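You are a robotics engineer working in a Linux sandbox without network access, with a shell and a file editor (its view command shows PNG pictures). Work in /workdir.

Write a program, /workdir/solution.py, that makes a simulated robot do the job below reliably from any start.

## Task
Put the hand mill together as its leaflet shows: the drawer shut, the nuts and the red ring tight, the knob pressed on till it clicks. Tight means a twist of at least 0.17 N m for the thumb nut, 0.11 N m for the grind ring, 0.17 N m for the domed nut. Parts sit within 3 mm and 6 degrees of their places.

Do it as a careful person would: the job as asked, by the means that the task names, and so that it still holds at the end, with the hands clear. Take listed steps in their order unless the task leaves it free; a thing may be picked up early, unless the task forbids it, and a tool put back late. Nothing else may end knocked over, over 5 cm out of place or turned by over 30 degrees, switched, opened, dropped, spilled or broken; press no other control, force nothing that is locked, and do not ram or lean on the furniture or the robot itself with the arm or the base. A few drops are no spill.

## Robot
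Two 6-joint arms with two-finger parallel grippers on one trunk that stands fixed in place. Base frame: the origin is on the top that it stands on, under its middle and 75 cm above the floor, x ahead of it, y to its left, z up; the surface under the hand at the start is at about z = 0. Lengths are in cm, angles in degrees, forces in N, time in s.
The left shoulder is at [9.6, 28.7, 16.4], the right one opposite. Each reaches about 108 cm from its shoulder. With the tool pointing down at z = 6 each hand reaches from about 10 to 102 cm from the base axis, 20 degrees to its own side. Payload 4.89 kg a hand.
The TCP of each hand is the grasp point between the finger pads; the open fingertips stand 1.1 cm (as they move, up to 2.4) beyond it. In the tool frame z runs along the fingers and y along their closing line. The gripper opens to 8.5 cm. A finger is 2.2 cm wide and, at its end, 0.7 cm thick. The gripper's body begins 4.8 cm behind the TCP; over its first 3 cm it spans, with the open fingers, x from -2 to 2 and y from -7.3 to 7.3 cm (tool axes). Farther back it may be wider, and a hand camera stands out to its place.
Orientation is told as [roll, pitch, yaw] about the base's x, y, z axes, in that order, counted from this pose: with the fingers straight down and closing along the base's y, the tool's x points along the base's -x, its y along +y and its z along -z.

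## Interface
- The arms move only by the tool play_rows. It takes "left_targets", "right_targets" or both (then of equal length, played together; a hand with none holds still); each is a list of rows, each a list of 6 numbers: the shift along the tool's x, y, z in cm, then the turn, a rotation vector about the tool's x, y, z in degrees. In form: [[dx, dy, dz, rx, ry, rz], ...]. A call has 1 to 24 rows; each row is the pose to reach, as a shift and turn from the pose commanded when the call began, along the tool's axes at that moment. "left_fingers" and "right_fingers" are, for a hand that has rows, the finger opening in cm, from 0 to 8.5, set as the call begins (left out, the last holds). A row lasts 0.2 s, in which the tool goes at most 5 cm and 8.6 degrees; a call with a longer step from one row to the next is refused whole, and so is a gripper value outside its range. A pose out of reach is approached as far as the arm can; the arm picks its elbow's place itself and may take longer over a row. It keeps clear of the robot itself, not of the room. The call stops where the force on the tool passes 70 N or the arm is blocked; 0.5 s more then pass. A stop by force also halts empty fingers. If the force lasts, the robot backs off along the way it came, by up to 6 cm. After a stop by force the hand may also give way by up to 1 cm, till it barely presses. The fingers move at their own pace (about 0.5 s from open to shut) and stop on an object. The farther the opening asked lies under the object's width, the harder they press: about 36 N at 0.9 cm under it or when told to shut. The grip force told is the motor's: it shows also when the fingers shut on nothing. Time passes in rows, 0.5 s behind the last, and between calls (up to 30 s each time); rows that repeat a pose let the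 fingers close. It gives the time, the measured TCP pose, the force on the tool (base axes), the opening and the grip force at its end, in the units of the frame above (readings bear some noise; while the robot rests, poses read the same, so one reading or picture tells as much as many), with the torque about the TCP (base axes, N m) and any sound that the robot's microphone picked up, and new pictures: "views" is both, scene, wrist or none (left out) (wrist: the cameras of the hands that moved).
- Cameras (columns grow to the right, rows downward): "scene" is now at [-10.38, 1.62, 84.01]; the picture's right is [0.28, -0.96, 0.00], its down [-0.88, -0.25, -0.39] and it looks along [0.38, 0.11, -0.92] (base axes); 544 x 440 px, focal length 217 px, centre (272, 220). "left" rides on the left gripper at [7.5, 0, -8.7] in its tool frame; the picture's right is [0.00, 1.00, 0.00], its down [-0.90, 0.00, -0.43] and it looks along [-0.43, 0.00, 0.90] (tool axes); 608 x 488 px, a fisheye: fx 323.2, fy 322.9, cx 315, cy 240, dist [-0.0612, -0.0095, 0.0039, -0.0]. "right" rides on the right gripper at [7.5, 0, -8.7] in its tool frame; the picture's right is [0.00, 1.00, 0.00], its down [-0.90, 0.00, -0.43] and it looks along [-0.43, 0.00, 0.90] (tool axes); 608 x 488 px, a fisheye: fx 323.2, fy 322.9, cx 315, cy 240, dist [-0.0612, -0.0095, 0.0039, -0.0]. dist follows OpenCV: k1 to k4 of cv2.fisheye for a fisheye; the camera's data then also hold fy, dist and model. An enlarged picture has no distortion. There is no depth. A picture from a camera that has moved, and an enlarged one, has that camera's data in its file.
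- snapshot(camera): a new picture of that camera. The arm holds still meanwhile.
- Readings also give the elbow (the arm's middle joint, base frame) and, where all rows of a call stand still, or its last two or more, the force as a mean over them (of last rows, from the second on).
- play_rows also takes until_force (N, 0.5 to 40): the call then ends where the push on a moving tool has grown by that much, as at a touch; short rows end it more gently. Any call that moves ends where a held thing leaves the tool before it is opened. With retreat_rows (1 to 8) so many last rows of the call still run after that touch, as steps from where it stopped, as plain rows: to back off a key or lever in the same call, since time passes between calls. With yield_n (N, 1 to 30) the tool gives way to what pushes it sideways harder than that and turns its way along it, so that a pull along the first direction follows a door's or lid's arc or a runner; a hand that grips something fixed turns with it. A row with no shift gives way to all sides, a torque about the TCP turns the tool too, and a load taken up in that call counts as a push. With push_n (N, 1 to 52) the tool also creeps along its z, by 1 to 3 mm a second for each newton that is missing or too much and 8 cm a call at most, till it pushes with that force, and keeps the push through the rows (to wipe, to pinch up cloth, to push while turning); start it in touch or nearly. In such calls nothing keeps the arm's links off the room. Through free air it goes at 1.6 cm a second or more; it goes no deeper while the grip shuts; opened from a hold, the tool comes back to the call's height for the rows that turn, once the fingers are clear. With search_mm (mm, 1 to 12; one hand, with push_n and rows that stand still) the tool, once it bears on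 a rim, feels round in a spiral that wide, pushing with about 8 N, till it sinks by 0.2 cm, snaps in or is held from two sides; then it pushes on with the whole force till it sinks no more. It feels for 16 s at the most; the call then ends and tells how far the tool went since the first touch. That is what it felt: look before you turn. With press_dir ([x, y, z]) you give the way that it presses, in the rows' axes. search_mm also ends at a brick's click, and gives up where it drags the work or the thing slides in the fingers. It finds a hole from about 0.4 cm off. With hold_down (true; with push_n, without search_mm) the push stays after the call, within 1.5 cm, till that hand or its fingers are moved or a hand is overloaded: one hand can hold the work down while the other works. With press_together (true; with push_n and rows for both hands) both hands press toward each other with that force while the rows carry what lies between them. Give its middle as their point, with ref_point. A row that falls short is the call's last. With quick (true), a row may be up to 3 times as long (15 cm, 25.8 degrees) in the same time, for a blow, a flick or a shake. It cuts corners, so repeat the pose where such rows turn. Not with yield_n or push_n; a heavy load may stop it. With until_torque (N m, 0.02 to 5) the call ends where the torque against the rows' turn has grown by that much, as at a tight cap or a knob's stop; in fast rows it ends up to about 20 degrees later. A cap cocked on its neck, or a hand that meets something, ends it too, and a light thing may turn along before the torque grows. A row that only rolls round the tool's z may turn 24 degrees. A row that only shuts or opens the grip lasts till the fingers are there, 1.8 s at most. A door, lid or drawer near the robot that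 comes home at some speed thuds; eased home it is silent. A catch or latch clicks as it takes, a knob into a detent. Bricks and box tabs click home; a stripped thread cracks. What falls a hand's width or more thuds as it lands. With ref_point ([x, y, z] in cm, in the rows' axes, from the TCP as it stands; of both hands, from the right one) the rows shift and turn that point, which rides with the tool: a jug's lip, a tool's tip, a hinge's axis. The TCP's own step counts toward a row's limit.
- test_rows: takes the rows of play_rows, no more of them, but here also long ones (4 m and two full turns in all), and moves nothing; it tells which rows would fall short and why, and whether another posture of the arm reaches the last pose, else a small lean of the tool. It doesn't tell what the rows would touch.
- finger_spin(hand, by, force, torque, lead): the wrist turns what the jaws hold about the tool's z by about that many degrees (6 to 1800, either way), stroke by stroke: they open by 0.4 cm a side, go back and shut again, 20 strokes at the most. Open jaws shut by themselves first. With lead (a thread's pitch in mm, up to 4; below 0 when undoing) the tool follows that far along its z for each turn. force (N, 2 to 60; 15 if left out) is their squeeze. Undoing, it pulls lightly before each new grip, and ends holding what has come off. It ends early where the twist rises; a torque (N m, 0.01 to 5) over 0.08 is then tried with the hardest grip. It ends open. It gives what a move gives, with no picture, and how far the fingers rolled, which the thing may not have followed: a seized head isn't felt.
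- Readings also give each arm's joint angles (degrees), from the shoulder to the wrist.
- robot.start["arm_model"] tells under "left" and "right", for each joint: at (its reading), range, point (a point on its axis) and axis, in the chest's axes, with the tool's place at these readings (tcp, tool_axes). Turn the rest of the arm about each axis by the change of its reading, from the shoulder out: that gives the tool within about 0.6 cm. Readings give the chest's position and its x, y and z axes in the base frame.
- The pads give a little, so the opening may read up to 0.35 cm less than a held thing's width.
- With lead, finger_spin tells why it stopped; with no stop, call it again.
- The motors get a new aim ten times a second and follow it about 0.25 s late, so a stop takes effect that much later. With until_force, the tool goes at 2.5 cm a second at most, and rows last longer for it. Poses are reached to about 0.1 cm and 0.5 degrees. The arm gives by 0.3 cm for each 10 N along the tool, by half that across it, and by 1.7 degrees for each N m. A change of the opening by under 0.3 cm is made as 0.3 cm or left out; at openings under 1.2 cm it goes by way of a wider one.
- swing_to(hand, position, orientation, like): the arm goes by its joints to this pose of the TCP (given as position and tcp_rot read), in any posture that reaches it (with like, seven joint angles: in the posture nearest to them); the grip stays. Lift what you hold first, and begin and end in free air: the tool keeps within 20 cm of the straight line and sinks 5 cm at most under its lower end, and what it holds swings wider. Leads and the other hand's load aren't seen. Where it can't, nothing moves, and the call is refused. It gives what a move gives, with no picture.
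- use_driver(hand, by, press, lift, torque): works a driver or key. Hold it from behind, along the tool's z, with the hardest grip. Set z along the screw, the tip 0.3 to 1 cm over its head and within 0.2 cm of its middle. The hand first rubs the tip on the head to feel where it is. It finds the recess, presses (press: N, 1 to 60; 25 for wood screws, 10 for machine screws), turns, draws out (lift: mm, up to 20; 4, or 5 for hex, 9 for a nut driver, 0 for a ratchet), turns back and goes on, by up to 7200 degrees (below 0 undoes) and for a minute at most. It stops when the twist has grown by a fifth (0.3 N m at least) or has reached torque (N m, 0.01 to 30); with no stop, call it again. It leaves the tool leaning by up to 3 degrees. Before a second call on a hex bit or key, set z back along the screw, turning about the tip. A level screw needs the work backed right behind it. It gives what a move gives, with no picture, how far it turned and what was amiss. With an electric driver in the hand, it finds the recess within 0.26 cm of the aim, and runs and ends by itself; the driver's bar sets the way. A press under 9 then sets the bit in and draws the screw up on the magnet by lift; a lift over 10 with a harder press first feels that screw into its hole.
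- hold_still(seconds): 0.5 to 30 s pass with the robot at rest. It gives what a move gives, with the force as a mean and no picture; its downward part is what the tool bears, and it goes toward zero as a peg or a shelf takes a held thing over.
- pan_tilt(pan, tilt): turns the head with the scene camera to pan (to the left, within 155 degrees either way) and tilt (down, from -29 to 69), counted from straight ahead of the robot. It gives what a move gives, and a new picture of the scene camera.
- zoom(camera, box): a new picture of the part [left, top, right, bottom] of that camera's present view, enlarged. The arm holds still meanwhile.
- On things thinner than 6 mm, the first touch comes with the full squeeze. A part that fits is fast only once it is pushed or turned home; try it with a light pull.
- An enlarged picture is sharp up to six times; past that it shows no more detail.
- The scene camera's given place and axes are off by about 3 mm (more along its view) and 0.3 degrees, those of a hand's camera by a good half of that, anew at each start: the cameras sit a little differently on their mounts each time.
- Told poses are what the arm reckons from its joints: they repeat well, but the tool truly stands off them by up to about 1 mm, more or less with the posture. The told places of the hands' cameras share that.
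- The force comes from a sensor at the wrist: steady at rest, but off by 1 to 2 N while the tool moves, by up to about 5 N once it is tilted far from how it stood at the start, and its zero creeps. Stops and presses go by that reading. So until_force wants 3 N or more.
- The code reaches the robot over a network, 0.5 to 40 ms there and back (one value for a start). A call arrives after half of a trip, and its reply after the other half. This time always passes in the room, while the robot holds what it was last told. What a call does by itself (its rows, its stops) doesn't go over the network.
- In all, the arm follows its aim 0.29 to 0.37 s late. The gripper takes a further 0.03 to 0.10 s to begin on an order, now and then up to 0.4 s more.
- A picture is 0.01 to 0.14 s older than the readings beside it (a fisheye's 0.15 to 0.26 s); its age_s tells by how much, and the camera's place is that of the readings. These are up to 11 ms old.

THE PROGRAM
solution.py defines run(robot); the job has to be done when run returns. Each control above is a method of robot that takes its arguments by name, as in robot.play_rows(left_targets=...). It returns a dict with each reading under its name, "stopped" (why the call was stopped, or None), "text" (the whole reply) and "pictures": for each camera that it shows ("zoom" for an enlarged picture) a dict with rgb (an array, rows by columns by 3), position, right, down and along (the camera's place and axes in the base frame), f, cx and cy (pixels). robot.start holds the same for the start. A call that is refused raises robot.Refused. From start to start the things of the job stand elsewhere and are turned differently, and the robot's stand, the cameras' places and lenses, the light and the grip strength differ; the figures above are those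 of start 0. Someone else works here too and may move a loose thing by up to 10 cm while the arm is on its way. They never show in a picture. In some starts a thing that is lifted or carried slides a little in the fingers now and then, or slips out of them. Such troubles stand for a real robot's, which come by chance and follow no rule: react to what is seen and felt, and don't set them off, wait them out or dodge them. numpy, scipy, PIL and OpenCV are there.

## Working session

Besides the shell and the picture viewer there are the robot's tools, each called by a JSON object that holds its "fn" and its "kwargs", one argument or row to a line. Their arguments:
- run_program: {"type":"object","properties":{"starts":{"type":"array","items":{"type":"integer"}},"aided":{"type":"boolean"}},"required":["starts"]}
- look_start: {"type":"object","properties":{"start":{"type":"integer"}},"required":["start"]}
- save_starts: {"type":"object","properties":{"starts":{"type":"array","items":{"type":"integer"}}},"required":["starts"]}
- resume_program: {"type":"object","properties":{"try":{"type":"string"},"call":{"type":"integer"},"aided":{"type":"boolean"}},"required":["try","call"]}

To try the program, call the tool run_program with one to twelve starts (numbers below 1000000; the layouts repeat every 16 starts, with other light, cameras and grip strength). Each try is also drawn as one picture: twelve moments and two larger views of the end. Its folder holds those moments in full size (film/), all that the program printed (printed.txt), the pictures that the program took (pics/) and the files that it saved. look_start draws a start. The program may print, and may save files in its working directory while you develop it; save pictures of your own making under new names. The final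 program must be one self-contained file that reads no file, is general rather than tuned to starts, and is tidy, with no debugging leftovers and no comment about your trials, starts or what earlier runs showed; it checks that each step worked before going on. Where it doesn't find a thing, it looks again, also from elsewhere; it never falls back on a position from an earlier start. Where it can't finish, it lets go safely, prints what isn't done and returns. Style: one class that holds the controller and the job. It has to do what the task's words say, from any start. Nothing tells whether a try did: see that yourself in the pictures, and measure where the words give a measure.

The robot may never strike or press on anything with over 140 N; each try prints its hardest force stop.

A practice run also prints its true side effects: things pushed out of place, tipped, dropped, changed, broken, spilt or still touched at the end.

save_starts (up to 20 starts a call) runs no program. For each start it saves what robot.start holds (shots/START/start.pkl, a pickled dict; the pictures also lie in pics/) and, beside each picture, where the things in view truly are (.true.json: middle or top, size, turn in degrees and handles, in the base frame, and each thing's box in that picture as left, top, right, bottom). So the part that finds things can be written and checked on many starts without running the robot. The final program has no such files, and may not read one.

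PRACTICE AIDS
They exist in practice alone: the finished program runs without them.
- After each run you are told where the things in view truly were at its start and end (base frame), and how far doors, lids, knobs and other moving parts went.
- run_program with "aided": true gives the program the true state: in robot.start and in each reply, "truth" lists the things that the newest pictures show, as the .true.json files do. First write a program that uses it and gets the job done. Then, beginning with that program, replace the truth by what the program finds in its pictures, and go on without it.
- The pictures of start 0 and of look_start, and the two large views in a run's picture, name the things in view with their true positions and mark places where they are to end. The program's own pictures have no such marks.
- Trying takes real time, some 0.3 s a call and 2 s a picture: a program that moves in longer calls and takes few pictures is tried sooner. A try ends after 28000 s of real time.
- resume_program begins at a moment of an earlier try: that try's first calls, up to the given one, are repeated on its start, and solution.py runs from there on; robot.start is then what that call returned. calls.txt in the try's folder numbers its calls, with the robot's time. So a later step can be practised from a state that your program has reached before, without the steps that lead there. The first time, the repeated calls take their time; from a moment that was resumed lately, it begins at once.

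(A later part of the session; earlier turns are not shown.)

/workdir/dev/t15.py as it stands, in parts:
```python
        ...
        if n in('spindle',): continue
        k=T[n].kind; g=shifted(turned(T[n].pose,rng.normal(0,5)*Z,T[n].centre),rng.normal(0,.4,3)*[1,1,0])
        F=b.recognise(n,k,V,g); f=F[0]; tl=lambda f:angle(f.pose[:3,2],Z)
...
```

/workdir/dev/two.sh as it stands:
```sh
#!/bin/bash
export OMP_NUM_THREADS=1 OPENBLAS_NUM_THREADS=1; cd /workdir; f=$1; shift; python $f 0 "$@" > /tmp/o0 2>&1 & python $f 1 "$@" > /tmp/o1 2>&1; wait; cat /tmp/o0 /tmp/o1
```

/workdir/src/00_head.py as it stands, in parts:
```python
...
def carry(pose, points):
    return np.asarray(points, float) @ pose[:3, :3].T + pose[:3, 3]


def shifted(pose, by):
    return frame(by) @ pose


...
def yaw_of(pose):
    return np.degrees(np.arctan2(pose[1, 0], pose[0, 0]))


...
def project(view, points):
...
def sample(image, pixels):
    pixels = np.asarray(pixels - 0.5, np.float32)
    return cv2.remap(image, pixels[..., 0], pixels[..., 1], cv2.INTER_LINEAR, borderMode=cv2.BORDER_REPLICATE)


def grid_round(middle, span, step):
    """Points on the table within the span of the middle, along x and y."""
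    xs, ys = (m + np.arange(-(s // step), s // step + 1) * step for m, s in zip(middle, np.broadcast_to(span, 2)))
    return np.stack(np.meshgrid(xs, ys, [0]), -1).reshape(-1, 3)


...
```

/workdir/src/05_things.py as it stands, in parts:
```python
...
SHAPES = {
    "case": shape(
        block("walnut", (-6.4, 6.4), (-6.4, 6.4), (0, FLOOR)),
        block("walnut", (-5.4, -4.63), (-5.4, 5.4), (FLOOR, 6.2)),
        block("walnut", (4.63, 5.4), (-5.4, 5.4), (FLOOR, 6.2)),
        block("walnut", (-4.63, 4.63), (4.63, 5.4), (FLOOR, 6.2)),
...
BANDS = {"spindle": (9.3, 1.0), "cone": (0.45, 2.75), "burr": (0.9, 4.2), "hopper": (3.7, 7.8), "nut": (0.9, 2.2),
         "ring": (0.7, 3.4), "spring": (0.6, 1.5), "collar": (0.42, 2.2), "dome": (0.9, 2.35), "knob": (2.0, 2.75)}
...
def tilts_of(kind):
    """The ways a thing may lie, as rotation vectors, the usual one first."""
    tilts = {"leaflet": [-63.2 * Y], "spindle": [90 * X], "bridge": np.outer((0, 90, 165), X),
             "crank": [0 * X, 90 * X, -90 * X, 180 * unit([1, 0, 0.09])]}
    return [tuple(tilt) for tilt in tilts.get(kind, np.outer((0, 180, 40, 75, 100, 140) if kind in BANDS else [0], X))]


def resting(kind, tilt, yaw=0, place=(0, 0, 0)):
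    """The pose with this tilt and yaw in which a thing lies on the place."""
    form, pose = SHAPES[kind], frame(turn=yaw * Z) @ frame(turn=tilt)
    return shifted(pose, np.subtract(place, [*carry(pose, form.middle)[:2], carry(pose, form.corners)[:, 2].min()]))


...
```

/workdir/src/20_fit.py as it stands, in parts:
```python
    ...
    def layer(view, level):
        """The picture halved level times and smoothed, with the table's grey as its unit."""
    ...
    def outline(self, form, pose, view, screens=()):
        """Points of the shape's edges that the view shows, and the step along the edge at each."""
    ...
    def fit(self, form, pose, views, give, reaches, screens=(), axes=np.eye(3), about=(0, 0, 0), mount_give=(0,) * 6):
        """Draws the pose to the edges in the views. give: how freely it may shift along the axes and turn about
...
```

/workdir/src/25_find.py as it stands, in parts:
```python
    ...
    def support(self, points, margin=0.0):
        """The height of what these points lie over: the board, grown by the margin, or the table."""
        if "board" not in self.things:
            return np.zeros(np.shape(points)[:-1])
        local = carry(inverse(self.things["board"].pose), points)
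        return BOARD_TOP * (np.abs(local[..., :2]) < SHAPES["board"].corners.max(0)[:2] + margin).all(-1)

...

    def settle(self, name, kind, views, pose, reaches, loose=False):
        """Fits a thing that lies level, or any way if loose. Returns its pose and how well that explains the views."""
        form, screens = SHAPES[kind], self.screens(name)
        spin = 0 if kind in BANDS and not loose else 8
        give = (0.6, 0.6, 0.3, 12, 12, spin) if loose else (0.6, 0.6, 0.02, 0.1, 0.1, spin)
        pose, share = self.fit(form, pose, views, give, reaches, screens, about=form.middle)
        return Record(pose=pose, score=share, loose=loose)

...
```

View /workdir/pics/a.png

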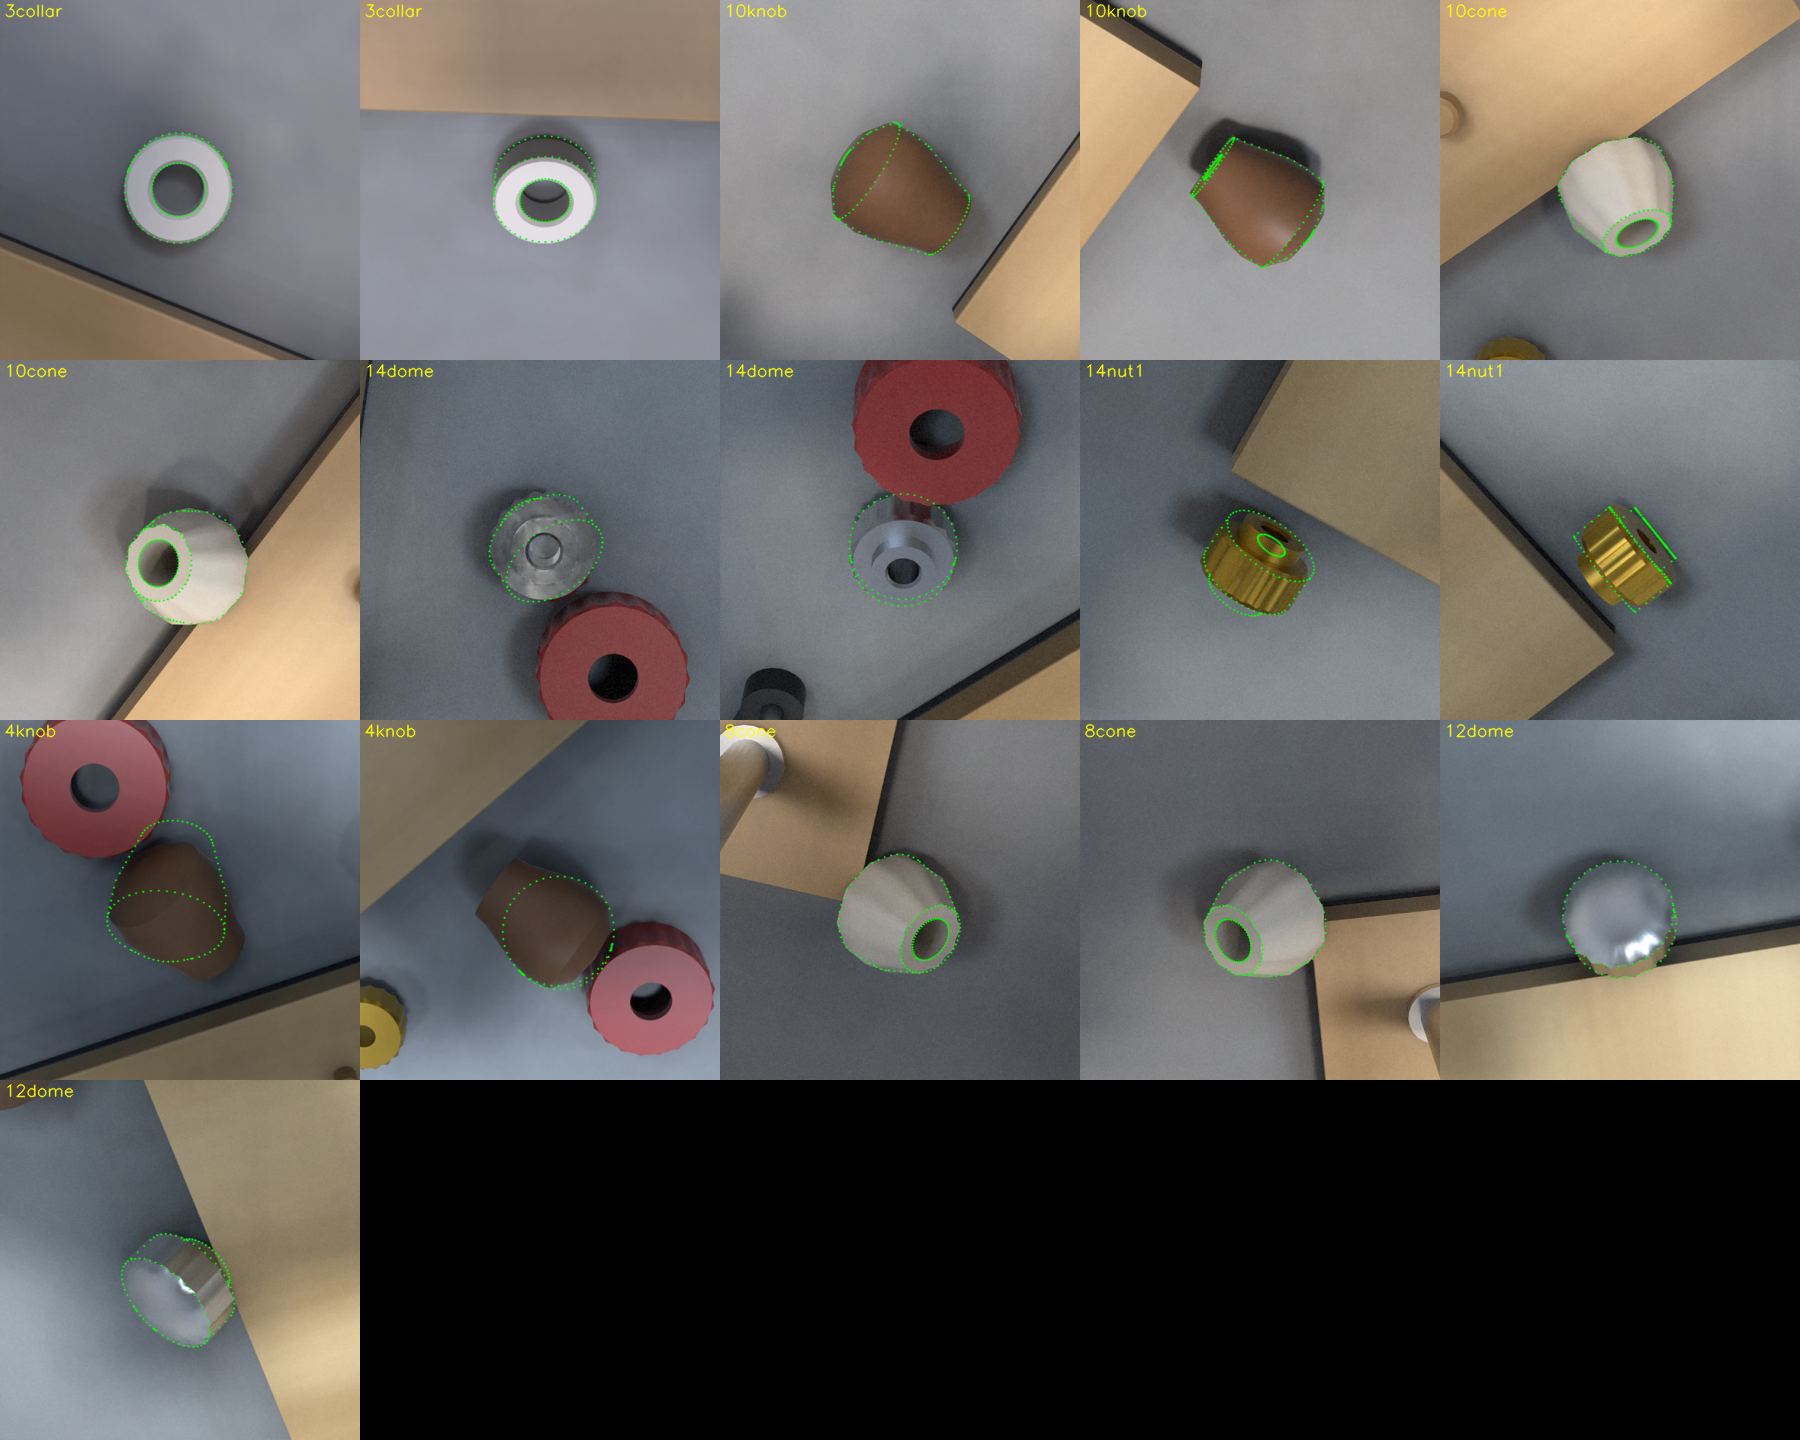

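```bash
cd /workdir; python - <<'EOF'
s=open('src/25_find.py').read()
s=s[:s.index('    def settle(')]+'''    def agreement(self, form, pose, views, screens, blur, shifts=np.zeros((1, 3))):
        """For each shift of the pose: how much of the shape's outline runs along edges in the views."""
        total = np.zeros(len(shifts))
        for view in views:
            points, steps = self.outline(form, pose, view, screens)
            if len(points) < 4:
                continue
            moves = (project(view, points[0] + 0.01 * np.eye(3)) - project(view, points[0])) / 0.01
            scale = np.linalg.norm(moves) / 2 ** 0.5
            level = int(scale > 25)
            key = "edges", level, max(round(blur * scale / 2 ** level), 0.6)
            if key not in view.layers:
                image = self.layer(view, level)
                slope = (cv2.Sobel(image, -1, 1, 0) + 1j * cv2.Sobel(image, -1, 0, 1)) / (image.mean(-1, keepdims=True) + 0.3)
                grain = (slope ** 2).sum(-1) / ((np.abs(slope) ** 2).sum(-1) + Q[0] ** 2)
                view.layers[key] = cv2.GaussianBlur(np.dstack([grain.real, grain.imag]), (0, 0), key[2])
            pixels = project(view, points)
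            along = (project(view, points + steps) - pixels) @ [1, 1j] / scale
            across = -along ** 2 / (np.abs(along) + 1e-9)
            grain = sample(view.layers[key], (pixels + (shifts @ moves)[:, None]) / 2 ** level)
            total += grain[..., 0] @ across.real + grain[..., 1] @ across.imag - Q[1] * np.abs(along).sum()
        return total / len(views) / (2 * np.pi * form.size)

    def recognise(self, name, kind, views, guess):
        """How the thing near the guess lies, from close views."""
        form, screens, place, starts, found = SHAPES[kind], self.screens(name), carry(guess, SHAPES[kind].middle), [], []
        heights = {float(self.support(place, margin)) for margin in (-1.5, 1.0)}
        for tilt in tilts_of(kind):
            loose = np.linalg.norm(tilt) % 180 > 1 or kind == "crank" and any(tilt)
            yaws = (range(0, 360, 22 if loose else 360) if kind in BANDS else
                    yaw_of(guess) + np.add.outer(np.arange(0, 360, 90), (-5, -2, 0, 2, 5)).flatten())
            for height, yaw in itertools.product(heights, yaws):
                pose = resting(kind, tilt, yaw, (*place[:2], height))
                shifts = np.vstack([grid_round((0, 0), 1.3, 0.12) + up * Z for up in (0, 0.25)[:1 + loose]])
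                scores = self.agreement(form, pose, views, screens, 0.06, shifts)
                starts.append((loose, scores.max(), shifted(pose, shifts[scores.argmax()])))
        for loose, count in ((False, 5), (True, 8)):
            spin = 0 if kind in BANDS and not loose else 5
            give = (0.3, 0.3, 0.3, 10, 10, spin) if loose else (0.3, 0.3, 0.02, 0.1, 0.1, spin)
            for _, _, pose in sorted((one for one in starts if one[0] == loose), key=lambda one: -one[1])[:count]:
                pose, share = self.fit(form, pose, views, give, (0.2, 0.15, 0.1, 0.1, 0.07, 0.06), screens, about=form.middle)
                found.append(Record(pose=pose, share=share, loose=loose, score=self.agreement(form, pose, views, screens, 0)[0]))
        return sorted(found, key=lambda one: -one.score)
'''
open('src/25_find.py','w').write(s)
s=open('dev/t15.py').read()
s=s.replace("rng=np","Q=(.2,.15); rng=np").replace("rng.normal(0,5)*Z","rng.normal(0,2)*Z")
open('dev/t15.py','w').write(s)
EOF
dev/two.sh dev/t15.py; python -c "
import cv2,numpy as np
cv2.imwrite('/workdir/pics/a.png',np.vstack([cv2.imread(f'/workdir/pics/a{k}.png') for k in (0,1)])[::2,::2])"
```

```text
L3 nut:U87/45/50 dom:U55/36/40 col<180>:U139/136/74 rin:U108/73/41 cra:U77/56/52 nut:U94/48/52 kno:U71/13/54 con:U103/24/41 spr:U91/89/69 cas:U128/124 dra:U186/128 bri:U89/0/47 bur:U145/97/54 hop:U166/36/81 13s
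L6 col:U147/143/77 nut:U88/48/56 kno:U70/18/53 dom:U58/51/43 rin:U119/85/44 nut:U87/46/42 con:U103/21/38 cra:U77/49/63 cas:U154/147 spr:U91/88/61 bur:U137/78/47 dra:U167/31 bri:U111/0/60 hop:U161/37/73 13s
L10 kno<74>:I19/15/35[55@73] nut:U88/44/56 con<39>:I33/20/39[94@38] col:U143/141/53 spr:U94/92/66 dom:U54/47/37 cra:U85/49/68 nut:U94/34/43 cas:U172/165 rin:U114/83/35 dra:U192/0 bri:U109/0/60 hop:U162/39/71 bur:U147/100/52 13s
L14 kno:U63/5/52 nut:U71/43/42 cra:U73/48/40 spr:U76/76/54 dom<180>:I62/34/32 con:U94/16/36 rin:U108/76/41 col:U143/140/77 nut<90>:U29/27/44[67@95] dra:U186/55 cas:U197/173 bur:U152/96/59 hop:U161/34/73 bri:U107/0/38 13s
L4 cra:U83/47/60 col:U143/140/54 nut:U80/44/50 rin:U95/64/38 kno<74>:I17/14/39[51@78] e0.22 dom:U60/56/55 spr:U84/81/56 nut:U85/43/47 con:U96/26/39 cas:U146/126 dra:U187/105 e0.24 bur:U135/83/43 hop:U164/32/75 bri:U117/0/59 13s
L8 nut:U84/44/45 con<38>:I32/12/38[91@37] kno:U65/14/47 dom:U59/54/43 spr:U91/88/60 col:U141/140/63 cra:U83/51/71 cas:U144/139 nut:U86/41/47 rin:U109/70/37 dra:U192/138 bur:U157/108/54 hop:U161/55/85 bri:U107/0/42 12s
L12 kno:U63/18/49 rin:U118/84/37 dom<40>:U38/23/52[63@40] nut:U89/45/57 nut:U79/45/42 cra:U75/48/69 spr:U106/102/58 cas:U145/131 col:U136/134/43 con:U99/26/28 dra:U166/132 bur:U155/102/54 bri:U114/0/79 11s
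L15 kno:U59/11/51 spr:U119/114/70 col:U140/137/75 e0.20 dom:U57/45/42 cra:U75/52/44 con:U94/25/27 rin:U118/85/37 nut:U94/47/44 hop:U155/44/79 cas:U135/131 nut:U87/46/55 dra:U184/60 bri:U104/0/37 bur:U148/87/54 14s
```

```bash
cd /workdir && ls -la . src dev && wc -l src/*.py dev/*.py
```

```text
.:
total 100
drwxr-xr-x  8 agent agent  4096 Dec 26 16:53 .
drwxr-xr-x 22 root  root   4096 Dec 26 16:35 ..
drwxr-xr-x  4 agent agent  4096 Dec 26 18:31 dev
drwxr-xr-x  2 agent agent  4096 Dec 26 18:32 pics
drwxr-xr-x 66 agent agent  4096 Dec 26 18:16 runs
drwxr-xr-x 18 agent agent  4096 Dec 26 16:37 shots
-rw-r--r--  1 agent agent 60508 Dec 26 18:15 solution.py
drwxr-xr-x  2 agent agent  4096 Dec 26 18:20 src
drwxr-xr-x  3 agent agent  4096 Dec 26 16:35 start0

dev:
total 176
drwxr-xr-x 4 agent agent 4096 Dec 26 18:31 .
drwxr-xr-x 8 agent agent 4096 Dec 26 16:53 ..
drwxr-xr-x 2 agent agent 4096 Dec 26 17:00 __pycache__
-rwxr-xr-x 1 agent agent  202 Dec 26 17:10 build.sh
-rw-r--r-- 1 agent agent 1782 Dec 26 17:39 common.py
-rw-r--r-- 1 agent agent  508 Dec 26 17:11 dbg.py
-rw-r--r-- 1 agent agent 2294 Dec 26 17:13 dims.py
-rw-r--r-- 1 agent agent 1749 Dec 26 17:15 e1.py
-rw-r--r-- 1 agent agent 1161 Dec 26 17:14 e2.py
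-rw-r--r-- 1 agent agent  486 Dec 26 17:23 e3.py
-rw-r--r-- 1 agent agent  646 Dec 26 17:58 e4.py
-rw-r--r-- 1 agent agent 1982 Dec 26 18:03 e5.py
-rw-r--r-- 1 agent agent  909 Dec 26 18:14 e6.py
-rw-r--r-- 1 agent agent 1182 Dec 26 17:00 exp.py
-rw-r--r-- 1 agent agent 4127 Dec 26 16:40 lib.py
-rw-r--r-- 1 agent agent 2262 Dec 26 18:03 mock.py
-rw-r--r-- 1 agent agent  457 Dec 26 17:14 mount0.pkl
-rw-r--r-- 1 agent agent  724 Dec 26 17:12 off.py
-rw-r--r-- 1 agent agent 1653 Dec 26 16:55 sheet.py
-rw-r--r-- 1 agent agent 1322 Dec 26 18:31 sv.py
-rw-r--r-- 1 agent agent 2878 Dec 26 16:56 t0.py
-rw-r--r-- 1 agent agent 2039 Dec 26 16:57 t1.py
-rw-r--r-- 1 agent agent 1549 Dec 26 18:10 t10.py
-rw-r--r-- 1 agent agent 1700 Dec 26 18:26 t11.py
-rw-r--r-- 1 agent agent 1003 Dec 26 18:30 t12.py
-rw-r--r-- 1 agent agent  912 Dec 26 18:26 t13.py
-rw-r--r-- 1 agent agent  829 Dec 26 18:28 t14.py
-rw-r--r-- 1 agent agent 1404 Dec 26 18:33 t15.py
-rw-r--r-- 1 agent agent 4348 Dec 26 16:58 t2.py
-rw-r--r-- 1 agent agent 1615 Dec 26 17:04 t3.py
-rw-r--r-- 1 agent agent  641 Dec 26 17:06 t4.py
-rw-r--r-- 1 agent agent  882 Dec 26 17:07 t5.py
-rw-r--r-- 1 agent agent 1178 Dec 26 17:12 t6.py
-rw-r--r-- 1 agent agent 2621 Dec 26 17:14 t7.py
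-rw-r--r-- 1 agent agent  270 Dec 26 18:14 t8.py
-rw-r--r-- 1 agent agent  330 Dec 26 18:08 t9.py
-rw-r--r-- 1 agent agent 5798 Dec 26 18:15 tail.py
drwxr-xr-x 2 agent agent 4096 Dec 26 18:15 truth
-rwxr-xr-x 1 agent agent  180 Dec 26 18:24 two.sh
-rw-r--r-- 1 agent agent 5574 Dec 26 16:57 vis0.py

src:
total 96
drwxr-xr-x 2 agent agent  4096 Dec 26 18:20 .
drwxr-xr-x 8 agent agent  4096 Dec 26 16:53 ..
-rw-r--r-- 1 agent agent 10091 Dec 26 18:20 00_head.py
-rw-r--r-- 1 agent agent  6334 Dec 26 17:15 03_arm.py
-rw-r--r-- 1 agent agent  8221 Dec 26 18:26 05_things.py
-rw-r--r-- 1 agent agent  9257 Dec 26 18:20 10_robot.py
-rw-r--r-- 1 agent agent 13104 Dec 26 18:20 20_fit.py
-rw-r--r-- 1 agent agent  8560 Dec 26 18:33 25_find.py
-rw-r--r-- 1 agent agent  5342 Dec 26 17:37 40_grip.py
-rw-r--r-- 1 agent agent  4965 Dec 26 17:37 50_mount.py
   238 src/00_head.py
   116 src/03_arm.py
   134 src/05_things.py
   167 src/10_robot.py
   211 src/20_fit.py
   119 src/25_find.py
    85 src/40_grip.py
    84 src/50_mount.py
    22 dev/common.py
     7 dev/dbg.py
    33 dev/dims.py
    29 dev/e1.py
    17 dev/e2.py
     7 dev/e3.py
     9 dev/e4.py
    27 dev/e5.py
    19 dev/e6.py
    23 dev/exp.py
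    71 dev/lib.py
    37 dev/mock.py
    12 dev/off.py
    28 dev/sheet.py
    25 dev/sv.py
    48 dev/t0.py
    25 dev/t1.py
    23 dev/t10.py
    23 dev/t11.py
    15 dev/t12.py
    13 dev/t13.py
    12 dev/t14.py
    14 dev/t15.py
    47 dev/t2.py
    21 dev/t3.py
     5 dev/t4.py
    11 dev/t5.py
    19 dev/t6.py
    29 dev/t7.py
     4 dev/t8.py
     6 dev/t9.py
    77 dev/tail.py
    88 dev/vis0.py
  2000 total
```

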